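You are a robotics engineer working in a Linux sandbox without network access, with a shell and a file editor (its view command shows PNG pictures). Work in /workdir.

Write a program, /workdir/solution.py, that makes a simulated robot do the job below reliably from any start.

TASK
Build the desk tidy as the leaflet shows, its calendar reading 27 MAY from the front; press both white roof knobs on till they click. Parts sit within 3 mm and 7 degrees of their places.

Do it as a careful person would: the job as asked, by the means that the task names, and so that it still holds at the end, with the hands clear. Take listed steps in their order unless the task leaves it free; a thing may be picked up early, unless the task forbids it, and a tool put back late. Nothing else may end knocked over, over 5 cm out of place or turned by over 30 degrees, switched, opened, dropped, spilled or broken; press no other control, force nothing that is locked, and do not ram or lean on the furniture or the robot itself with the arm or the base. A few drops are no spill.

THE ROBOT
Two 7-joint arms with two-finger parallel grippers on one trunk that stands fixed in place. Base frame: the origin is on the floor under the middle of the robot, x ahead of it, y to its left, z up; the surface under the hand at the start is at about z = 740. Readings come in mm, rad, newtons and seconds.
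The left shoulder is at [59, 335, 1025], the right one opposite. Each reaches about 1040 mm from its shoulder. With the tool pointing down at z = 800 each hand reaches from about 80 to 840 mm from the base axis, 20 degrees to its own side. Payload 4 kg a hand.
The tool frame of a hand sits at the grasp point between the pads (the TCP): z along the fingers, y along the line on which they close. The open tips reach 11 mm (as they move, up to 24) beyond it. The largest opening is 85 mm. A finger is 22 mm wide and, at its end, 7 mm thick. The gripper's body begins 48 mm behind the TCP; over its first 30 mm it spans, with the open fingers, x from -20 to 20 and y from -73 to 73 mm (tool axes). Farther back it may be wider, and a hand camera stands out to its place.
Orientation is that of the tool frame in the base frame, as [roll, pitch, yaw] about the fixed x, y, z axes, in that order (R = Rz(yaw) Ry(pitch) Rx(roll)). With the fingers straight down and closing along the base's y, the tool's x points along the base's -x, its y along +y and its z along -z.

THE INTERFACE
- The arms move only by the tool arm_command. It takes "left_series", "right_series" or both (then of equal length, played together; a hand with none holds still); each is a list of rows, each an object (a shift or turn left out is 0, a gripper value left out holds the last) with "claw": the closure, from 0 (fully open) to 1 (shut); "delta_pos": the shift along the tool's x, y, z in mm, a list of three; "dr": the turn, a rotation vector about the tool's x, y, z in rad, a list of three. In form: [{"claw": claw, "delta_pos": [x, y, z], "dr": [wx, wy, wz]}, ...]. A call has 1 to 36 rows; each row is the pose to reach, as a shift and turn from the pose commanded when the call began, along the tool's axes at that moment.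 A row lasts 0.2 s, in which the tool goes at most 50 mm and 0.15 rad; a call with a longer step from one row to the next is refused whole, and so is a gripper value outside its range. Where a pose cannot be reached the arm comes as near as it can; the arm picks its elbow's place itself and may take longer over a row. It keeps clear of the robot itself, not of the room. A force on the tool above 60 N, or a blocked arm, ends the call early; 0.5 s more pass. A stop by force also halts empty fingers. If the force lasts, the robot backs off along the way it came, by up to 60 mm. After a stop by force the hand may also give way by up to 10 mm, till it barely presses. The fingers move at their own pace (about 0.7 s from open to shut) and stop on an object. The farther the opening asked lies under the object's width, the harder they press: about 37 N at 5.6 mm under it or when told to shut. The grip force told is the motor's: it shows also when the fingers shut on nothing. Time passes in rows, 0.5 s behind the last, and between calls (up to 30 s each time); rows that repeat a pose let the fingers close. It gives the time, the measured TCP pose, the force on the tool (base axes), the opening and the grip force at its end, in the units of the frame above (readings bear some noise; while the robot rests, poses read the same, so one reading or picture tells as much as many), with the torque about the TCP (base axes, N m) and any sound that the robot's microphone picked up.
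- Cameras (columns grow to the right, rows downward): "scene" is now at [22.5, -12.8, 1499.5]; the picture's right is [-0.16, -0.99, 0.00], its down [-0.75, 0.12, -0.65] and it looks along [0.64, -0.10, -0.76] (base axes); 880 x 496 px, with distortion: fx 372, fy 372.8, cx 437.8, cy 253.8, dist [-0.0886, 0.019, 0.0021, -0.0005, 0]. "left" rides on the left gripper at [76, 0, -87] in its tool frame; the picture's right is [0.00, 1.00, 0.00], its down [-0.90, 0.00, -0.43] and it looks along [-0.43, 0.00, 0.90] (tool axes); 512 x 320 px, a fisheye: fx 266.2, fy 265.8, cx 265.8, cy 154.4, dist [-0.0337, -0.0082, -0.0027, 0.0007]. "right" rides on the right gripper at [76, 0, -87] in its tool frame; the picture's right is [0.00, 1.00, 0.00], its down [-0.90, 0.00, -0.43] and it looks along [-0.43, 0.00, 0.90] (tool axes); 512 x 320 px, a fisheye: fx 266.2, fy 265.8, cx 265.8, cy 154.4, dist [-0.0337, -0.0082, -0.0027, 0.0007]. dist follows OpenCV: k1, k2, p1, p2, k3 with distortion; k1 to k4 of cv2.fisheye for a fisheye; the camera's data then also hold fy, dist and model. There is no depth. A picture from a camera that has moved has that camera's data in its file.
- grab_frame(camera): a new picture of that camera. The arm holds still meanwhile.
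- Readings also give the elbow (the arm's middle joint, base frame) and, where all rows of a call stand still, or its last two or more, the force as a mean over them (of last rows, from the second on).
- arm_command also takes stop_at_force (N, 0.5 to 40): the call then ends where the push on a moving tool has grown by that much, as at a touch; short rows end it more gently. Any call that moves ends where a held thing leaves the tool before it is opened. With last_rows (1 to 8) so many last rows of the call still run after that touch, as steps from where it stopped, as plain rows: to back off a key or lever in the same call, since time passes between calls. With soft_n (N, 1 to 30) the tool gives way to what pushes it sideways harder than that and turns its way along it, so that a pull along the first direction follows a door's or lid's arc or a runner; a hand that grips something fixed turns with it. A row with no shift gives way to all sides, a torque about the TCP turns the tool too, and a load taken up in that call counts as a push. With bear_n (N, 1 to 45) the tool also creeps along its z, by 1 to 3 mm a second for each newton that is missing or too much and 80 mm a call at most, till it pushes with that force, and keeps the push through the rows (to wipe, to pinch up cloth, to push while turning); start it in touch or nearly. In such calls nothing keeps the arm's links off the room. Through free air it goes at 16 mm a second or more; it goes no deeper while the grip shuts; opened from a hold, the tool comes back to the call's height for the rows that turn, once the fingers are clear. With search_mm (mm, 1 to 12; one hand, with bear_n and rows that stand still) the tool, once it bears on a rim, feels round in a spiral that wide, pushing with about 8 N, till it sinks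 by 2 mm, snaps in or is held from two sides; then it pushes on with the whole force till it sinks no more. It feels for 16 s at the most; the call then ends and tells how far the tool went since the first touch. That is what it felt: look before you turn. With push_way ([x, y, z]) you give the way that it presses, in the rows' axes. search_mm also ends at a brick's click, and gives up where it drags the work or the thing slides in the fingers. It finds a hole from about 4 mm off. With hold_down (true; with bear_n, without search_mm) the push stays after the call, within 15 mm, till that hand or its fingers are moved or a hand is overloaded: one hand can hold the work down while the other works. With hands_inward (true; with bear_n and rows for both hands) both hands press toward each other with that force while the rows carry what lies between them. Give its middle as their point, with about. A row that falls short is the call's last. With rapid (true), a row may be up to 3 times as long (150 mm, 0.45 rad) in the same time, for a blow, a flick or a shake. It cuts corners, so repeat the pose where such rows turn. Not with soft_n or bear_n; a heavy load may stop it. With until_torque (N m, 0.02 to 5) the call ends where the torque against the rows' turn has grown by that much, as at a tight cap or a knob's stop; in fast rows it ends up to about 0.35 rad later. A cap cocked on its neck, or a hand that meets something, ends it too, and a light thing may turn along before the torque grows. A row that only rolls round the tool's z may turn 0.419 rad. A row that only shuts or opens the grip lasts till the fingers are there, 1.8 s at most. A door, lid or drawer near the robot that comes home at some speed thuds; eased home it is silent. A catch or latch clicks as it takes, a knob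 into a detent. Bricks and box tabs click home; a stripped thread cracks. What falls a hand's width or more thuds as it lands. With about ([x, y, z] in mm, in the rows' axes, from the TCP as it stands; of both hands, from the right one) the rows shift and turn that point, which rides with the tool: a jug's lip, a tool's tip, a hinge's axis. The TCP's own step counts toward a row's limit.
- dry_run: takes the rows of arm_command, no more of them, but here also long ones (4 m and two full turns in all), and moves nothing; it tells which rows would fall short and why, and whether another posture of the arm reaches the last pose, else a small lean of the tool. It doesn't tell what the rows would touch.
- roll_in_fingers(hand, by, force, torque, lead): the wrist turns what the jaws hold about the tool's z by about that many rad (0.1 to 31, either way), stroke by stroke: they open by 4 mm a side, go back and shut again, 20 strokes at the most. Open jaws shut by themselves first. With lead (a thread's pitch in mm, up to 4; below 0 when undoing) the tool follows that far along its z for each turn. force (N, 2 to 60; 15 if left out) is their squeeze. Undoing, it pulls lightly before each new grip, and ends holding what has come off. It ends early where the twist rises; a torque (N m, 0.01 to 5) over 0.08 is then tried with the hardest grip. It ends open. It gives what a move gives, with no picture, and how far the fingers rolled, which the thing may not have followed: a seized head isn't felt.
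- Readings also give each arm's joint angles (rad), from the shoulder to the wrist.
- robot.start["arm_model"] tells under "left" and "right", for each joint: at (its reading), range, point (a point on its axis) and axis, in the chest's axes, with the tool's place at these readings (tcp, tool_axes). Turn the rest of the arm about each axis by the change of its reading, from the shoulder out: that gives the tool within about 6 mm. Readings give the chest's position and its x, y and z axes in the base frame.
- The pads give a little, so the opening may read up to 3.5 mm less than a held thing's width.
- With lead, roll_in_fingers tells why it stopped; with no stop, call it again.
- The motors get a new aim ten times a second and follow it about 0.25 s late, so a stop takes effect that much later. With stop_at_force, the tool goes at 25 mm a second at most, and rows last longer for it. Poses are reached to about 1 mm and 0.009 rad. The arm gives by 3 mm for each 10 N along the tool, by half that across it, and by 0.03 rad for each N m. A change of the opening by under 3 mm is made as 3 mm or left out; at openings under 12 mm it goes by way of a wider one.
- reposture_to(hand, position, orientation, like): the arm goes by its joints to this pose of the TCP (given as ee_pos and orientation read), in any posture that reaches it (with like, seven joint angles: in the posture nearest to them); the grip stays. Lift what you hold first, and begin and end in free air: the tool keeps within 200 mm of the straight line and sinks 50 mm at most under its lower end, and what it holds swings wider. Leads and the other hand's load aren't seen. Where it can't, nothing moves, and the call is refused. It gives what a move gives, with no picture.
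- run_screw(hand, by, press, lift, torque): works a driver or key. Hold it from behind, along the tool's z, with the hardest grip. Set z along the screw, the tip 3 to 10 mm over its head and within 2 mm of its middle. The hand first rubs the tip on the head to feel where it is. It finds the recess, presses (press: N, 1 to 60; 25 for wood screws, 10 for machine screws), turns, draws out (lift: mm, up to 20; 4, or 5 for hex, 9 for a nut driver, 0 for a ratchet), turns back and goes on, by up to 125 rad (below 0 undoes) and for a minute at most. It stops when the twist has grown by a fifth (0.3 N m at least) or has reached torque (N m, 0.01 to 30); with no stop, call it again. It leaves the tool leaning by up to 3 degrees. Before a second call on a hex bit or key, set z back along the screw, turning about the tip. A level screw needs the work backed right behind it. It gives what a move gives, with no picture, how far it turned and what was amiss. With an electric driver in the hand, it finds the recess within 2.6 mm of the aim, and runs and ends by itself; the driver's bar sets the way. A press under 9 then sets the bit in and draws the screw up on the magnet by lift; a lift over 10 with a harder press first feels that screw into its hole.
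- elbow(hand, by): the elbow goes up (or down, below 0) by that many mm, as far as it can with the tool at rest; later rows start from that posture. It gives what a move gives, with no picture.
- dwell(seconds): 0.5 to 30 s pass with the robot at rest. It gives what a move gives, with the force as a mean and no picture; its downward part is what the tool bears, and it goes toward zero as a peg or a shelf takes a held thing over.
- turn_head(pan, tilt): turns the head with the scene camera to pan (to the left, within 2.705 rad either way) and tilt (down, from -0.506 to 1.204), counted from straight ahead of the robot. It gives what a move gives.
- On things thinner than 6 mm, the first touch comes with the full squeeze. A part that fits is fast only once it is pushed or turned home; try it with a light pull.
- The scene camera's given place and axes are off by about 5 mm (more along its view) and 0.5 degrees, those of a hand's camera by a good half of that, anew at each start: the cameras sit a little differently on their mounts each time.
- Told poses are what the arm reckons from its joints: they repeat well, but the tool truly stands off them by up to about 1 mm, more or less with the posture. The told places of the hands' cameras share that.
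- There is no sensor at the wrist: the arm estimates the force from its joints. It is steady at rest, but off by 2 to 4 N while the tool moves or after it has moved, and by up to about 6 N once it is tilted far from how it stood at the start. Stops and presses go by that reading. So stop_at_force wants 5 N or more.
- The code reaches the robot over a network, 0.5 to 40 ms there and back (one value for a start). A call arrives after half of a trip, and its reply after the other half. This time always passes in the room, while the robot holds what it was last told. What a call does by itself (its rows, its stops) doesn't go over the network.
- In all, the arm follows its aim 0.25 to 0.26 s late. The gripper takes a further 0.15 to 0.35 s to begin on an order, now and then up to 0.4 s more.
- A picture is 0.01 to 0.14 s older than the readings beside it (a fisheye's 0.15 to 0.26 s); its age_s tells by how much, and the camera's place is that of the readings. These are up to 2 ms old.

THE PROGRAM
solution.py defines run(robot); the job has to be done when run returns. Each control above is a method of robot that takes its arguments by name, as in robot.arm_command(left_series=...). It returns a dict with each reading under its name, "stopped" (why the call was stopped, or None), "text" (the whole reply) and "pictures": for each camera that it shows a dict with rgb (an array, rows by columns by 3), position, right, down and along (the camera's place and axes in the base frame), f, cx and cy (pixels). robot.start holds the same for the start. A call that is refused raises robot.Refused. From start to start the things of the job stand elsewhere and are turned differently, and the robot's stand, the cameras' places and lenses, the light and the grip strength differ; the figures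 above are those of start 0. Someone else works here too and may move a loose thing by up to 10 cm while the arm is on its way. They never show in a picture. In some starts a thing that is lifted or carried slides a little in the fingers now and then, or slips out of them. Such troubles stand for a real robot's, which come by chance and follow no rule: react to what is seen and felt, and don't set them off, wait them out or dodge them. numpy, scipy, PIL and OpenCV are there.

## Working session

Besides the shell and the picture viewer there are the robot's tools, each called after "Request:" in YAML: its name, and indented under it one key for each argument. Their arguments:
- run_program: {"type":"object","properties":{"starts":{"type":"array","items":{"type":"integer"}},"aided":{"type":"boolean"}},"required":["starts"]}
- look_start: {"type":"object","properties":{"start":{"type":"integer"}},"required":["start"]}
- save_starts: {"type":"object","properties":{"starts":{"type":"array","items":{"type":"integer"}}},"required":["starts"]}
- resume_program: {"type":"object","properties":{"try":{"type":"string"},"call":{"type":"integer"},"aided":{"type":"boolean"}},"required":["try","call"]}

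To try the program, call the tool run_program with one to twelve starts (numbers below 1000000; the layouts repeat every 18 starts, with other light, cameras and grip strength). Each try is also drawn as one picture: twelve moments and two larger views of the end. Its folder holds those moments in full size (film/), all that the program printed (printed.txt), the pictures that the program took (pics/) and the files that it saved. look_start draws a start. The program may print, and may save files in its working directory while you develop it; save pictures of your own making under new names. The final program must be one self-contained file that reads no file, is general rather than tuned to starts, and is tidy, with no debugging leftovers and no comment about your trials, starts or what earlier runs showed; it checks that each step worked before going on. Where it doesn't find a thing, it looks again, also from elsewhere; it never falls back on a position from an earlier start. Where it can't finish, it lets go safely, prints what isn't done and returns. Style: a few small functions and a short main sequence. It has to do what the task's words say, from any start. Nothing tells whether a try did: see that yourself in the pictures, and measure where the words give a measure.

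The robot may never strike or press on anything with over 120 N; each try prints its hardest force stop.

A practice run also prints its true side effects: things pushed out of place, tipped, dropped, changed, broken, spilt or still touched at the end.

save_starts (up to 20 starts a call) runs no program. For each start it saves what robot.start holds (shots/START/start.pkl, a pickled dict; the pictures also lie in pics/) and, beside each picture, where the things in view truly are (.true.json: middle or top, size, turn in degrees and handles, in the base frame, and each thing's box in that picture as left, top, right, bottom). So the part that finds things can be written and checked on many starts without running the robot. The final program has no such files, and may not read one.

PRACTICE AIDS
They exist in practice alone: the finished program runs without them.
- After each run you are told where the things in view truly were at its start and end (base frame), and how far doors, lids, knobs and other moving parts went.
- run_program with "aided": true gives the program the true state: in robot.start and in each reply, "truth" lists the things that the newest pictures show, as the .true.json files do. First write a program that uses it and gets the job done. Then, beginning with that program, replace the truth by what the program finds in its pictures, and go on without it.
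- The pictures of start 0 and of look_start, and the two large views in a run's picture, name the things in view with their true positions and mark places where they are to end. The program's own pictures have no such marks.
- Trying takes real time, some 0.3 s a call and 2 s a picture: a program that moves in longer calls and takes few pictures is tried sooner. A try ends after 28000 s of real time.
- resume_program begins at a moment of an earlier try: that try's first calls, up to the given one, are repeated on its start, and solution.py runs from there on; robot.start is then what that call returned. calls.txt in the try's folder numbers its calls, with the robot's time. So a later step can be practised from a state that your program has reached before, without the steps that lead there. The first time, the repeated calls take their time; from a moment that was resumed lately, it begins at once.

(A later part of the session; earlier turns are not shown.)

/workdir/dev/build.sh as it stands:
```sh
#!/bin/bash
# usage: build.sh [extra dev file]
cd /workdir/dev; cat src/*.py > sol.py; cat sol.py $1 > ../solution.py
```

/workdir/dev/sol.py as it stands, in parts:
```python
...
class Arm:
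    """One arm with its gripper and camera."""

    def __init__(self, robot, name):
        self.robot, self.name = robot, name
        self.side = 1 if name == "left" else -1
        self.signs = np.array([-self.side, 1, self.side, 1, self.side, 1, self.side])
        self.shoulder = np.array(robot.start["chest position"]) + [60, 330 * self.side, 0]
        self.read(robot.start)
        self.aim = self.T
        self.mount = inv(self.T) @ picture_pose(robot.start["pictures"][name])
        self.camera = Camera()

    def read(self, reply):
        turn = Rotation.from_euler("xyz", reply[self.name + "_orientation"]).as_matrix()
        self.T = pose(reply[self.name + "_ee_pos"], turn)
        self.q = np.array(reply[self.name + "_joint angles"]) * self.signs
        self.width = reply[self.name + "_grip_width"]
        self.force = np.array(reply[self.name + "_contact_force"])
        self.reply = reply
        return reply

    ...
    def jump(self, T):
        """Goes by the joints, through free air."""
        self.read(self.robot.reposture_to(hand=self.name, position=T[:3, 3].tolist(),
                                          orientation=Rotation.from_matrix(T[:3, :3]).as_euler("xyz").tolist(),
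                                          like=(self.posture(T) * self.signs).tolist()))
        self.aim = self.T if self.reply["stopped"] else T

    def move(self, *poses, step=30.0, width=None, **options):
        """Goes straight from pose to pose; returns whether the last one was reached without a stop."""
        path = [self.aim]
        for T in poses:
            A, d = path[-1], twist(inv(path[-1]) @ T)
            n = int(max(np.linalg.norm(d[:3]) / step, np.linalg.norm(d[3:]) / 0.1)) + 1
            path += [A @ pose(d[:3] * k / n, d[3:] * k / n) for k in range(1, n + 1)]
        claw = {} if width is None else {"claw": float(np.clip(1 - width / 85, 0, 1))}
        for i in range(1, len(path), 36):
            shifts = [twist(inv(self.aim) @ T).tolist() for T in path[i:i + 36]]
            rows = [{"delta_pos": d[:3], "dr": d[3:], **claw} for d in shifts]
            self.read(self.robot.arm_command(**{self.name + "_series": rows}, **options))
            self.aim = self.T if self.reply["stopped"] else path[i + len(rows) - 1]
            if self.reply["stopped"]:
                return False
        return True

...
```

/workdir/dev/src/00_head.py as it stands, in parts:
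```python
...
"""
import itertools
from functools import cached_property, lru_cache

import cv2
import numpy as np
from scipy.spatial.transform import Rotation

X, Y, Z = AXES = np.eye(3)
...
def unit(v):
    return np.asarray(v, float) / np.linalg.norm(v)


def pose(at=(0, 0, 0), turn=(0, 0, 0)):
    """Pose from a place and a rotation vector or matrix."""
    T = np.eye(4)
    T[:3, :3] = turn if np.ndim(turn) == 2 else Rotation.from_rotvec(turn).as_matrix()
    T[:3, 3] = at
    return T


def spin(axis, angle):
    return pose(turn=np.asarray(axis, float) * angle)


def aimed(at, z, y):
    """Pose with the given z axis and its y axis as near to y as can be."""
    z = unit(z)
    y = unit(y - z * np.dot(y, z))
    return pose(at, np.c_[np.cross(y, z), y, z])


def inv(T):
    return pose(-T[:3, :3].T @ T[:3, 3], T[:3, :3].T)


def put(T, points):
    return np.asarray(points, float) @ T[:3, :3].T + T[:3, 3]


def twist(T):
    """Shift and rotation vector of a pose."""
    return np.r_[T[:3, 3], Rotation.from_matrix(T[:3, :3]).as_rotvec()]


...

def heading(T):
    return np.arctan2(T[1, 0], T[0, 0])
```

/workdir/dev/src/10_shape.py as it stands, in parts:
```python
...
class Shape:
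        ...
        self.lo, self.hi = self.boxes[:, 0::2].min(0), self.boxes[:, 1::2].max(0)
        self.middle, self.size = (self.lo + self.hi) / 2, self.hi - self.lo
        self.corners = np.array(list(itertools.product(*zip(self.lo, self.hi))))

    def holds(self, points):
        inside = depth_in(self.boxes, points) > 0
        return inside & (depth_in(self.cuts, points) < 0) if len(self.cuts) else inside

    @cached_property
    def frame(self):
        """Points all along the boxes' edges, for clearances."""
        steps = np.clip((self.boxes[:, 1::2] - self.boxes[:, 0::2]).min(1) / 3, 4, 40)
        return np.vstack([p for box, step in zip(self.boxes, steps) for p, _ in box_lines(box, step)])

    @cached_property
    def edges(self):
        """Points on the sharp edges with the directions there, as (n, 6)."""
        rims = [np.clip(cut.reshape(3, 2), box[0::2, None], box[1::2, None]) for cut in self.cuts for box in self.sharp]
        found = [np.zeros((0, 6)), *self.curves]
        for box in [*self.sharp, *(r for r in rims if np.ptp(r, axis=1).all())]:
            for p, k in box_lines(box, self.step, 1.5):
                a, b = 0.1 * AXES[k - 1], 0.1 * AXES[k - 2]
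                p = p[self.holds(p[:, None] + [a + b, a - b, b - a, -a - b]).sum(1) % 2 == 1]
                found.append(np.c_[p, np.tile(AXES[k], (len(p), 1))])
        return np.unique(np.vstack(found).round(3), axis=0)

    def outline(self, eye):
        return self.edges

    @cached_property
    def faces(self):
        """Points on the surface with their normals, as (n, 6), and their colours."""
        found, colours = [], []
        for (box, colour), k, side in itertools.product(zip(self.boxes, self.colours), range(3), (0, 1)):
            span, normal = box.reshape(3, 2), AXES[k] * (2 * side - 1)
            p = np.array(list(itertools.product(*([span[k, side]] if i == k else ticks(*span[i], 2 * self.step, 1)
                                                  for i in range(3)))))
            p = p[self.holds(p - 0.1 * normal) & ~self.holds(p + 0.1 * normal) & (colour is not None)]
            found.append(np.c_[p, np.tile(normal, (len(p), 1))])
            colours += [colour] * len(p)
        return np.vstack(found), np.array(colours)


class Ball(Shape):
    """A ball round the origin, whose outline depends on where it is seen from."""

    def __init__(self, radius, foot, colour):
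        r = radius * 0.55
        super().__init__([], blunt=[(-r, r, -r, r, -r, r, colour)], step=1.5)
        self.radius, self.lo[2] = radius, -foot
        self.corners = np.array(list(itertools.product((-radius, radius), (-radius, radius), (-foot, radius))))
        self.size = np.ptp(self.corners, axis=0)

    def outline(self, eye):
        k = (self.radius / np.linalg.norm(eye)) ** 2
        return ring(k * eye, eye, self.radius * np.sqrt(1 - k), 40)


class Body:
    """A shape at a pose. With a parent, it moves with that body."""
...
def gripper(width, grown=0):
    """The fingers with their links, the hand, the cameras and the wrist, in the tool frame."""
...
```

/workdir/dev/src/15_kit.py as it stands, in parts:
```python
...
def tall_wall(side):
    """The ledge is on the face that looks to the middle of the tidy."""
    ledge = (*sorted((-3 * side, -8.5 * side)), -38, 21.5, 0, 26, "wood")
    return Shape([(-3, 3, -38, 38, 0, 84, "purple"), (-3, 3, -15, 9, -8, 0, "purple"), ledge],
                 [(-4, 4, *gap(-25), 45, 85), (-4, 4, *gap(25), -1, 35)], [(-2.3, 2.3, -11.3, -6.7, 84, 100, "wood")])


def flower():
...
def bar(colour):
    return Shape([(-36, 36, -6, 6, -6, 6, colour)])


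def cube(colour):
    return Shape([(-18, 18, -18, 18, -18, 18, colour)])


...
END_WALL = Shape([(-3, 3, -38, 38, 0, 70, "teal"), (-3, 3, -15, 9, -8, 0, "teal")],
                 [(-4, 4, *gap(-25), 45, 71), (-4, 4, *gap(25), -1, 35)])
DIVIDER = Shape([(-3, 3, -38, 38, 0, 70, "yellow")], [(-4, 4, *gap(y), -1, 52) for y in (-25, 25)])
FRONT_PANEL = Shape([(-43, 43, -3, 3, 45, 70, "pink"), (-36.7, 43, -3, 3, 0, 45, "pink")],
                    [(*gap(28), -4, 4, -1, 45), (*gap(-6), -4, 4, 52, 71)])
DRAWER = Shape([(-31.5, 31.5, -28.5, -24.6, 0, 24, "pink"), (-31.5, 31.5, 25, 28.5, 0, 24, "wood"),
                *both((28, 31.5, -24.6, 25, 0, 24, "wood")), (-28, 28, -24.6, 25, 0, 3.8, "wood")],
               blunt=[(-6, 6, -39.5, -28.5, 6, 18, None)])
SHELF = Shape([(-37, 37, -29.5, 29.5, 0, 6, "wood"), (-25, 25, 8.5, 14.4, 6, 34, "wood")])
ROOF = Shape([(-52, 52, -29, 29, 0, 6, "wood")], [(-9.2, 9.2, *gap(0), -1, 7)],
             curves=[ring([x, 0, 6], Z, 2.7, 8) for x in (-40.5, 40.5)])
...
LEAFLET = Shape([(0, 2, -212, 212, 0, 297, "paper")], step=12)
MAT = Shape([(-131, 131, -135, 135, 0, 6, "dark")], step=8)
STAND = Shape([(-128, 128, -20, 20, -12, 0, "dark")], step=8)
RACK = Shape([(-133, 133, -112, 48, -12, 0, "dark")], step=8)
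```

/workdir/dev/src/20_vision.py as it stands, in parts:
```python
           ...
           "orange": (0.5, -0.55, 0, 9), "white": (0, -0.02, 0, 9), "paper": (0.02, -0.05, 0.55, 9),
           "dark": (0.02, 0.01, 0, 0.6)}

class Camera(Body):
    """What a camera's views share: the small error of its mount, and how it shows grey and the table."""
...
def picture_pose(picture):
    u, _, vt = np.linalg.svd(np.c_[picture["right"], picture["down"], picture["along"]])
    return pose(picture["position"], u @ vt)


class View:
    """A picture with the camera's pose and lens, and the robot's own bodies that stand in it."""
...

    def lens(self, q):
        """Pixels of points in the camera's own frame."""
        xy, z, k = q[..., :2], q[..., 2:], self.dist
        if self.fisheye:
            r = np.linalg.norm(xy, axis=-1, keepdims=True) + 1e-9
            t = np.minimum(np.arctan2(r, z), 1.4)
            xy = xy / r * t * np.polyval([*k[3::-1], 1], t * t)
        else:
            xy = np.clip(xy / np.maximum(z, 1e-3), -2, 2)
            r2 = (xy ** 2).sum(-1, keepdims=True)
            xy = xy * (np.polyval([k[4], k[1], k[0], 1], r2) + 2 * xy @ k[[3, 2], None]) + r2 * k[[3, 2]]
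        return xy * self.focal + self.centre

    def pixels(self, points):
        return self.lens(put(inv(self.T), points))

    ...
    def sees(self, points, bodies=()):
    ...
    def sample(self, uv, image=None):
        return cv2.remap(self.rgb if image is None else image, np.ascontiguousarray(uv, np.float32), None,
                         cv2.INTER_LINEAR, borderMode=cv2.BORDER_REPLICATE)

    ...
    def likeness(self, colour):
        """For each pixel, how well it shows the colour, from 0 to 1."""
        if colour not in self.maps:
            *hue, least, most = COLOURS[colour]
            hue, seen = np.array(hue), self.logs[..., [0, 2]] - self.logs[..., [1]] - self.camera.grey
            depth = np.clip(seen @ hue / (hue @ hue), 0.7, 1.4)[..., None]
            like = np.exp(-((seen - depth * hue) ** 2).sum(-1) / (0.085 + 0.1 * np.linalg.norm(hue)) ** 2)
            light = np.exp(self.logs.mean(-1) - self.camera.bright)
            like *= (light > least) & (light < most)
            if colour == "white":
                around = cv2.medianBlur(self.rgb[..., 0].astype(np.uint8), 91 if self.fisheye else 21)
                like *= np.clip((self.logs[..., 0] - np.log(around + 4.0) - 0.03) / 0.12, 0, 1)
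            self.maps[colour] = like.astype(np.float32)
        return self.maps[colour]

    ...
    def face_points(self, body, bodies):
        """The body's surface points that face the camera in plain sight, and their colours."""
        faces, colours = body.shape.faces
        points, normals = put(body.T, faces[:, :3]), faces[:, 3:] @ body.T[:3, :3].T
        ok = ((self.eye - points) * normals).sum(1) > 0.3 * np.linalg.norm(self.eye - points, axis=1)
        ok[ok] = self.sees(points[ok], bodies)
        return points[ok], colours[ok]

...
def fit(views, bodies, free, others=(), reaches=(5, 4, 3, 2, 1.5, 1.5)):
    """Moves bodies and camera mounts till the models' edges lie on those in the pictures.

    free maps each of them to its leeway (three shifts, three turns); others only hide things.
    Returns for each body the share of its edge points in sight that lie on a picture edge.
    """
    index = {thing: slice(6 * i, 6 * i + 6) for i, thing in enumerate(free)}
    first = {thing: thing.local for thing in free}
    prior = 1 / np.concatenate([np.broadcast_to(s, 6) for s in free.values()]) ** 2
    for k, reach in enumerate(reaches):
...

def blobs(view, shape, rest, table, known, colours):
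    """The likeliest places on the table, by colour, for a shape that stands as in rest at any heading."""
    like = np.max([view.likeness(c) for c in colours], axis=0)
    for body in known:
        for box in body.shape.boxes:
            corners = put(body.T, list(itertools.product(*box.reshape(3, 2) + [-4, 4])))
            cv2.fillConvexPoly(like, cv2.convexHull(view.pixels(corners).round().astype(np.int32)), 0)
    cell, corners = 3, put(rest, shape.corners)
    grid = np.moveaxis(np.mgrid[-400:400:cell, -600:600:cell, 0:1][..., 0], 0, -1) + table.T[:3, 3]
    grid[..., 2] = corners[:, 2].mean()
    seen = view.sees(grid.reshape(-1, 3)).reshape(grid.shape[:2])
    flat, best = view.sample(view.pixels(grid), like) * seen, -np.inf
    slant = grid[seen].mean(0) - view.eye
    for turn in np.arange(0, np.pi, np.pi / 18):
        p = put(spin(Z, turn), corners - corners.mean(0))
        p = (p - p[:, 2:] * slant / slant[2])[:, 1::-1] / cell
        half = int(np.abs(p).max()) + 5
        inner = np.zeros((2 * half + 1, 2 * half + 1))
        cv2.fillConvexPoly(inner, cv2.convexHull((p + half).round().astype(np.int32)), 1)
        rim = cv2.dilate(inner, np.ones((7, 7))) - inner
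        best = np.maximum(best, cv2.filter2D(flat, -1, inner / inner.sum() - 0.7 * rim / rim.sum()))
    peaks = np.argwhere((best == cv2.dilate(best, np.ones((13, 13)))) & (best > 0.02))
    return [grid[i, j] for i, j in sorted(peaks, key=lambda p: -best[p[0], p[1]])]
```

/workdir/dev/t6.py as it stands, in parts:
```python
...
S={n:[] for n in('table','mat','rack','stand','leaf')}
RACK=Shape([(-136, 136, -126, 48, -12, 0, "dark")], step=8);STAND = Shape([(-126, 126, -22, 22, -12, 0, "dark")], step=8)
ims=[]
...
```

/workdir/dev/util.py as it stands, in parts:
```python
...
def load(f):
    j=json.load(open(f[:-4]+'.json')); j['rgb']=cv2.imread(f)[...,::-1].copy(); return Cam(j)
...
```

```bash
cd /workdir/dev; python3 - <<'EOF'
import re
def sub(f,a,b,n=1):
    s=open(f).read(); assert a in s,(f,a); open(f,'w').write(s.replace(a,b,n))
sub('src/00_head.py','''import itertools
from functools import cached_property, lru_cache

import cv2
import numpy as np
from scipy.spatial.transform import Rotation
''','''import copy
import itertools
from collections import namedtuple
from functools import cached_property, lru_cache

import cv2
import numpy as np
from scipy import ndimage
from scipy.spatial import ConvexHull
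from scipy.spatial.transform import Rotation
''')
sub('src/00_head.py','''def heading(T):''','''def raised(T, by):
    return pose(Z * by) @ T


def turned(T, angle, about=(0, 0, 0)):
    """The pose turned about the upright through one of its own points."""
    at = put(T, about)
    return pose(at, Z * angle) @ pose(-at) @ T


def heading(T):''')
sub('src/10_shape.py','''class Ball(Shape):''','''    @cached_property
    def rests(self):
        """The poses in which the shape lies firmly on the plane z = 0 with its middle over the origin."""
        hull, found = ConvexHull(self.frame), []
        mass = np.average(self.boxes.reshape(-1, 3, 2).mean(2), 0, np.ptp(self.boxes.reshape(-1, 3, 2), axis=2).prod(1))
        for plane in np.unique(hull.equations.round(6), axis=0):
            T = pose(-Z * plane[3]) @ inv(aimed([0, 0, 0], -plane[:3], Y if abs(plane[1]) < 0.9 else Z))
            T = raised(T, -put(T, self.frame)[:, 2].min())
            points, centre = put(T, self.frame), put(T, mass)
            foot = ConvexHull(points[points[:, 2] < 0.05, :2], qhull_options="QJ").equations
            if (foot @ [*centre[:2], 1]).max() < -0.2 * centre[2]:
                found.append(pose(-put(T, self.middle) * [1, 1, 0]) @ T)
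        return sorted(found, key=lambda T: -T[2, 2])


class Ball(Shape):''')
sub('src/10_shape.py','''np.array(colours)


    @cached''','''np.array(colours)

    @cached''')
sub('src/10_shape.py','''        self.size = np.ptp(self.corners, axis=0)
''','''        self.size, self.rests = np.ptp(self.corners, axis=0), [pose(Z * foot)]
''')
sub('src/15_kit.py','(-128, 128, -20, 20, -12, 0','(-126, 126, -28, 28, -12, 0')
sub('src/15_kit.py','(-133, 133, -112, 48, -12, 0','(-136, 136, -126, 48, -12, 0')
sub('src/20_vision.py','"dark": (0.02, 0.01, 0, 0.6)','"dark": (0.02, 0.01, 0, 0.85)')
sub('src/20_vision.py','''            depth = np.clip(seen @ hue / (hue @ hue), 0.7, 1.4)[..., None]''','''            palest = np.interp(self.rgb.max(-1), [190, 250], [0.7, 0.45])
            depth = np.clip(seen @ hue / (hue @ hue), palest, 1.4)[..., None]''')
sub('src/20_vision.py','''    def lens(self, q):''','''    def seen_from(self, frame):
        """The same view with all poses given in another frame."""
        view = copy.copy(self)
        view.told, view.own = inv(frame) @ self.told, [Body(b.shape, inv(frame) @ b.T) for b in self.own[:1]]
        return view

    def lens(self, q):''')
s=open('src/20_vision.py').read()
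s=s[:s.index('def blobs')]+'''def blobs(view, shape, rest, table, known, colours):
    """The likeliest places on the table, by colour, for a shape that stands as in rest at any heading."""
    like = np.max([view.likeness(c) for c in colours], axis=0)
    for body in known:
        rim = np.array([-1, 1]) * (4 if view.fisheye or body.shape is not LEAFLET else 15)
        for box in body.shape.boxes:
            corners = put(body.T, list(itertools.product(*box.reshape(3, 2) + rim)))
            cv2.fillConvexPoly(like, cv2.convexHull(view.pixels(corners).round().astype(np.int32)), 0)
    cell, corners = 3, put(rest, shape.corners)
    grid = np.moveaxis(np.mgrid[-400:370:cell, -585:600:cell, 0:1][..., 0], 0, -1) + table.T[:3, 3]
    grid[..., 2] = corners[:, 2].mean()
    seen = view.sees(grid.reshape(-1, 3)).reshape(grid.shape[:2])
    flat, best = view.sample(view.pixels(grid), like) * seen, -np.inf
    slant = np.average(grid, (0, 1), flat + 1e-9 * seen + 1e-15) - view.eye
    for turn in np.arange(0, np.pi, np.pi / 18):
        p = put(spin(Z, turn), corners - corners.mean(0))
        p = (p - p[:, 2:] * np.clip(slant / slant[2], -1.5, 1.5))[:, 1::-1] / cell
        half = int(np.abs(p).max()) + 5
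        inner = np.zeros((2 * half + 1, 2 * half + 1))
        cv2.fillConvexPoly(inner, cv2.convexHull((p + half).round().astype(np.int32)), 1)
        rim = cv2.dilate(inner, np.ones((7, 7))) - inner
        best = np.maximum(best, cv2.filter2D(flat, -1, inner / inner.sum() - 0.7 * rim / rim.sum()))
    peaks = np.argwhere((best == cv2.dilate(best, np.ones((13, 13)))) & (best > 0.02))
    return [grid[i, j] for i, j in sorted(peaks, key=lambda p: -best[p[0], p[1]])]


def hue_share(views, body, others):
    """How well the body's faces show their colours in the views, from 0 to 1."""
    found = [np.zeros(2)]
    for view in views:
        points, colours = view.face_points(body, [body, *others])
        found += [view.sample(view.pixels(points[colours == c])[None], view.likeness(c))[0] for c in set(colours)]
    return np.concatenate(found).mean()


def legibility(views, body, prints, others):
    """How well the marks on the body's faces agree with the prints, each (pose of the face, bitmap)."""
    total = 0.0
    for view, (face, marks) in itertools.product(views, prints):
        T, (h, w) = body.T @ face, marks.shape
        facing = T[:3, 2] @ unit(view.eye - T[:3, 3])
        row, column = np.mgrid[:h, :w]
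        points = put(T, np.dstack([column - (w - 1) / 2, (h - 1) / 2 - row, 0 * row]) / 2)
        if facing > 0.3 and view.sees(points[::h - 1, ::w - 1].reshape(-1, 3), others).all():
            ink = -view.sample(view.pixels(points), view.logs).mean(-1)
            total += facing * (cv2.matchTemplate(ink, marks[1:-1, 1:-1], cv2.TM_CCOEFF_NORMED).max() - 0.6)
    return total


'''
open('src/20_vision.py','w').write(s)
EOF
cat > src/30_arm.py <<'EOF'
# ---------------------------------------------------------------- the arms

UPPER_ARM, FOREARM, HAND = 420.8, 314.3, 309.5
JOINT_LOW = np.array([-2.9, -1.9, -3.0, 0.16, -1.75, -1.95, -2.8])
JOINT_HIGH = np.array([2.9, 1.9, 3.0, 2.42, 1.75, 1.95, 2.8])
OPEN = 85


class Arm:
    """One arm with its gripper and camera."""

    def __init__(self, robot, name):
        self.robot, self.name = robot, name
        self.side = 1 if name == "left" else -1
        self.signs = np.array([-self.side, 1, self.side, 1, self.side, 1, self.side])
        self.shoulder = np.array(robot.start["chest position"]) + [60, 330 * self.side, 0]
        self.rest = aimed([210, 410 * self.side, 1050], -Z, -Y)
        self.read(robot.start)
        self.aim, self.held = self.T, None
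        self.mount = inv(self.T) @ picture_pose(robot.start["pictures"][name])
        self.camera, self.calibrated = Camera(), False

    def read(self, reply):
        turn = Rotation.from_euler("xyz", reply[self.name + "_orientation"]).as_matrix()
        self.T = pose(reply[self.name + "_ee_pos"], turn)
        self.q = np.array(reply[self.name + "_joint angles"]) * self.signs
        self.width = reply[self.name + "_grip_width"]
        self.force = np.array(reply[self.name + "_contact_force"])
        self.reply = reply

    def posture(self, T):
        """Joint angles with the elbow up for one pose or many; NaN where they would near a limit."""
        d = T[..., :3, 3] - HAND * T[..., :3, 2] - self.shoulder
        span = np.linalg.norm(d, axis=-1)
        bend = np.arccos(np.clip((span ** 2 - UPPER_ARM ** 2 - FOREARM ** 2) / (2 * UPPER_ARM * FOREARM), -1, 1))
        lean = np.arccos(d[..., 2] / span) - np.arctan2(FOREARM * np.sin(bend), UPPER_ARM + FOREARM * np.cos(bend))
        swing = np.arctan2(d[..., 1], d[..., 0])
        forearm = Rotation.from_euler("ZY", np.c_[swing.ravel(), np.ravel(lean + bend)]).inv().as_matrix()
        M = forearm.reshape(T[..., :3, :3].shape) @ T[..., :3, :3] * [-1, -1, 1]
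        s = np.where(M[..., 0, 2] > 0, 1, -1)
        q = np.stack([swing, lean, 0 * s, bend, np.arctan2(s * M[..., 1, 2], s * M[..., 0, 2]),
                      s * np.arccos(np.clip(M[..., 2, 2], -1, 1)), np.arctan2(s * M[..., 2, 1], -s * M[..., 2, 0])], -1)
        ok = ((q > JOINT_LOW) & (q < JOINT_HIGH)).all(-1) & (np.abs(q[..., 5]) > 0.25)
        return np.where(ok[..., None], q, np.nan)

    def tool_at(self, q):
        T = pose(self.shoulder)
        for axis, angle, length in zip((Z, Y, Z, Y, Z, Y, Z), q, (0, UPPER_ARM, 0, FOREARM, 0, HAND, 0)):
            T = T @ spin(axis, angle) @ pose(Z * length)
        return T @ spin(Z, np.pi)

    def strain(self, T):
        """How awkward poses are for this arm; infinite where they are out of reach."""
        bend, roll, pitch, twirl = np.moveaxis(self.posture(T)[..., 3:], -1, 0)
        over = np.stack([0.6 - bend, bend - 2.1, abs(roll) - 0.6, 0.7 - pitch, pitch - 1.7, abs(twirl) - 1.9], -1)
        return np.nan_to_num(np.maximum(over, 0) @ [4, 3, 1, 2, 4, 1] + 0.1 * abs(twirl), nan=np.inf, posinf=np.inf)

    def detour(self, T):
        """The largest joint turn from here to each pose."""
        return np.nan_to_num(np.abs(self.posture(T) - self.q).max(-1))

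    def bodies(self, T, width=None):
        """The hand and what it holds, with the tool at T."""
        hand = Body(gripper(round(self.width if width is None else width)), T)
        return [hand, Body(self.held.shape, T @ self.held.local)] if self.held else [hand]

    def jump(self, T):
        """Goes by the joints, through free air."""
        self.read(self.robot.reposture_to(hand=self.name, position=T[:3, 3].tolist(),
                                          orientation=Rotation.from_matrix(T[:3, :3]).as_euler("xyz").tolist(),
                                          like=(self.posture(T) * self.signs).tolist()))
        self.aim = self.T if self.reply["stopped"] else T
        return not self.reply["stopped"]

    def move(self, *poses, step=30.0, width=None, **options):
        """Goes straight from pose to pose; returns whether the last one was reached without a stop."""
        path = [self.aim]
        for T in poses:
            A, d = path[-1], twist(inv(path[-1]) @ T)
            n = int(max(np.linalg.norm(d[:3]) / step, np.linalg.norm(d[3:]) / min(0.1, step / 80))) + 1
            path += [A @ pose(d[:3] * k / n, d[3:] * k / n) for k in range(1, n + 1)]
        claw = {} if width is None else {"claw": float(np.clip(1 - width / OPEN, 0, 1))}
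        for i in range(1, len(path), 36):
            shifts = [twist(inv(self.aim) @ T).tolist() for T in path[i:i + 36]]
            rows = [{"delta_pos": d[:3], "dr": d[3:], **claw} for d in shifts]
            self.read(self.robot.arm_command(**{self.name + "_series": rows}, **options))
            self.aim = self.T if self.reply["stopped"] else path[i + len(rows) - 1]
            if self.reply["stopped"]:
                return False
        return True

    def feel(self, *poses, force=10):
        """Goes slowly, and stops at a touch."""
        return self.move(*poses, step=2.5, stop_at_force=force)

    def grip(self, width):
        self.move(self.aim, width=width)

    def look(self):
        self.read(self.robot.dwell(seconds=0.5))
        picture = self.robot.grab_frame(camera=self.name)["pictures"][self.name]
        own = [Body(gripper(round(self.width), 1), self.T), *self.bodies(self.T)[1:]]
        return View(picture, self.T @ self.mount, self.camera, own)


EOF
cat > t9.py <<'EOF'
from tv import *
for n in 'BACK_WALL END_WALL DIVIDER FRONT_PANEL DRAWER SHELF ROOF tall_wall(1) flower() bar("a") cube("a")'.split():
    s=eval(n); print(n,[tuple(T[2].round(2).tolist()) for T in s.rests])
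F=pickle.load(open('faces.pkl','rb'))
def enc(im,w,h,s):
    c=cv2.getRectSubPix(im.astype(np.float32),(w*4,h*4),((im.shape[1]-1)/2,(im.shape[0]-1)/2)); c=cv2.resize(c,(int(w*s),int(h*s)),interpolation=cv2.INTER_AREA)
    b=c<(np.percentile(c,8)+np.percentile(c,85))/2
    return b
for k,im in F.items():
    b=enc(im,16,24,1) if im.shape[0]>100 else enc(im,32,8,1.5)
    print(k,np.packbits(b).tobytes().hex())
    if im.shape[0]<100:
        for r in b: print(''.join('#' if x else '.' for x in r))
EOF
./build.sh; python3 t9.py
```

```text
BACK_WALL [(0.0, 1.0, 0.0, 3.0), (0.0, -1.0, 0.0, 3.0)]
END_WALL [(1.0, 0.0, 0.0, 3.0), (-1.0, 0.0, 0.0, 3.0)]
DIVIDER [(1.0, 0.0, 0.0, 3.0), (-1.0, 0.0, 0.0, 3.0)]
FRONT_PANEL [(0.0, 1.0, 0.0, 3.0), (0.0, -1.0, 0.0, 3.0)]
DRAWER [(0.0, 0.0, 1.0, 0.0), (1.0, 0.0, 0.0, 31.5), (0.0, -1.0, 0.0, 28.5), (-1.0, 0.0, 0.0, 31.5), (0.0, 0.0, -1.0, 24.0)]
SHELF [(0.0, 0.0, 1.0, 0.0), (0.92, 0.0, -0.39, 36.37), (-0.92, 0.0, -0.39, 36.37), (0.0, -0.88, -0.47, 28.81), (0.0, 0.59, -0.81, 22.33)]
ROOF [(0.0, 0.0, 1.0, 0.0), (0.0, 0.0, -1.0, 6.0)]
tall_wall(1) [(-1.0, 0.0, 0.0, 3.0), (1.0, 0.0, -0.08, 10.64)]
flower() [(1.0, 0.0, 0.0, 13.5), (0.0, 1.0, 0.0, 3.0), (0.0, -1.0, 0.0, 3.0), (-1.0, 0.0, 0.0, 13.5)]
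bar("a") [(0.0, 0.0, 1.0, 6.0), (0.0, 1.0, 0.0, 6.0), (0.0, -1.0, 0.0, 6.0), (0.0, 0.0, -1.0, 6.0)]
cube("a") [(0.0, 0.0, 1.0, 18.0), (1.0, 0.0, 0.0, 18.0), (0.0, 1.0, 0.0, 18.0), (0.0, -1.0, 0.0, 18.0), (-1.0, 0.0, 0.0, 18.0), (0.0, 0.0, -1.0, 18.0)]
('pink date cube', 'back') 00000078007c00fc01fc03fc03fc077c0e3c0e3c1c3c3c3c783c703cf03cf87effffffffffff00fe007e003e003e003c
('pink date cube', 'front') 000007f01ffc3ffe7c3e781e301f001e001e003e007e00fc01f803f007e00fc01f803f007e00ff00ffffffffffffffff
('pink date cube', 'left') 01c007e00fe03fe07fe073e001e001e001e001e001e001e001e001e001e001e003e003e003f03ffe7fff7fff7fff7fff
('pink date cube', 'right') 03c01ff83ffc7ffe7c3e781e001e001e003e00fc03f803f803fc007e003f001f301f781ff83f7fff7ffe3ffc1ff80000
('pink date cube', 'top') 01800ff01ff83ffc7c3c781e781ef81ef81ef81ef81ff81ff81ff81ff81ff81ef81ef81e783e7c3c3ffc3ff80ff003c0
('white month bar', 'back') 00c003c0081001ff07e01c3801ff07f01ef001ff87f00ff001ff87f007e001ff87f007c001ff87f803c001ff8ff803c007fffffe03c00ff7fffe07c00fe3fffe07c00fc1f8f86180
........##............####..........#......#....
.......#########.....######........###....###...
.......#########.....#######.......####.####....
.......##########....#######........########....
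.......##########....#######.........######.....
.......##########....#######.........#####......
.......##########....########.........####......
.......##########...#########.........####......
.....##########################.......####......
....########.##################......#####......
....#######...#################......#####......
....######.....######...#####....##....##.......
('white month bar', 'front') 00000020000001e1c070030001e3e0ff9f8003fff1ff3f8003fffffe3f0003fffffe3f0003fffffe3e0003ffffff3c0001ffffff3c0001ffff9e3c0001ff7f0c3c00001c0e000800
..........................#.....................
.......####....###.......###..........##........
.......####...#####.....#########..######.......
......##############...#########..#######.......
......#########################...######........
......#########################...######........
......#########################...#####.........
......##########################..####..........
.......#########################..####..........
.......##################..####...####..........
.......#########.#######....##....####..........
...........###......###.............#...........
('white month bar', 'top') 07800ce0c7fc07cc1cf0effc03dc1cf8ef1801dc1cf8ef0001dc1cfcef0001dc1cffeffc01dc1cffeffc01dc1ce7ef00018c1ce7ef003f8f38e3ef803f87f8c3effe1e03e001c7fc
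.....####...........##..###.....##...#########..
.....#####..##.....###..####....###.##########..
......####.###.....###..#####...###.####...##...
.......###.###.....###..#####...###.####........
.......###.###.....###..######..###.####........
.......###.###.....###..###########.##########..
.......###.###.....###..###########.##########..
.......###.###.....###..###..######.####........
.......##...##.....###..###..######.####........
..#######...####..###...###...#####.#####.......
..#######....########...##....#####.###########.
...####.......#####............###...#########..
```

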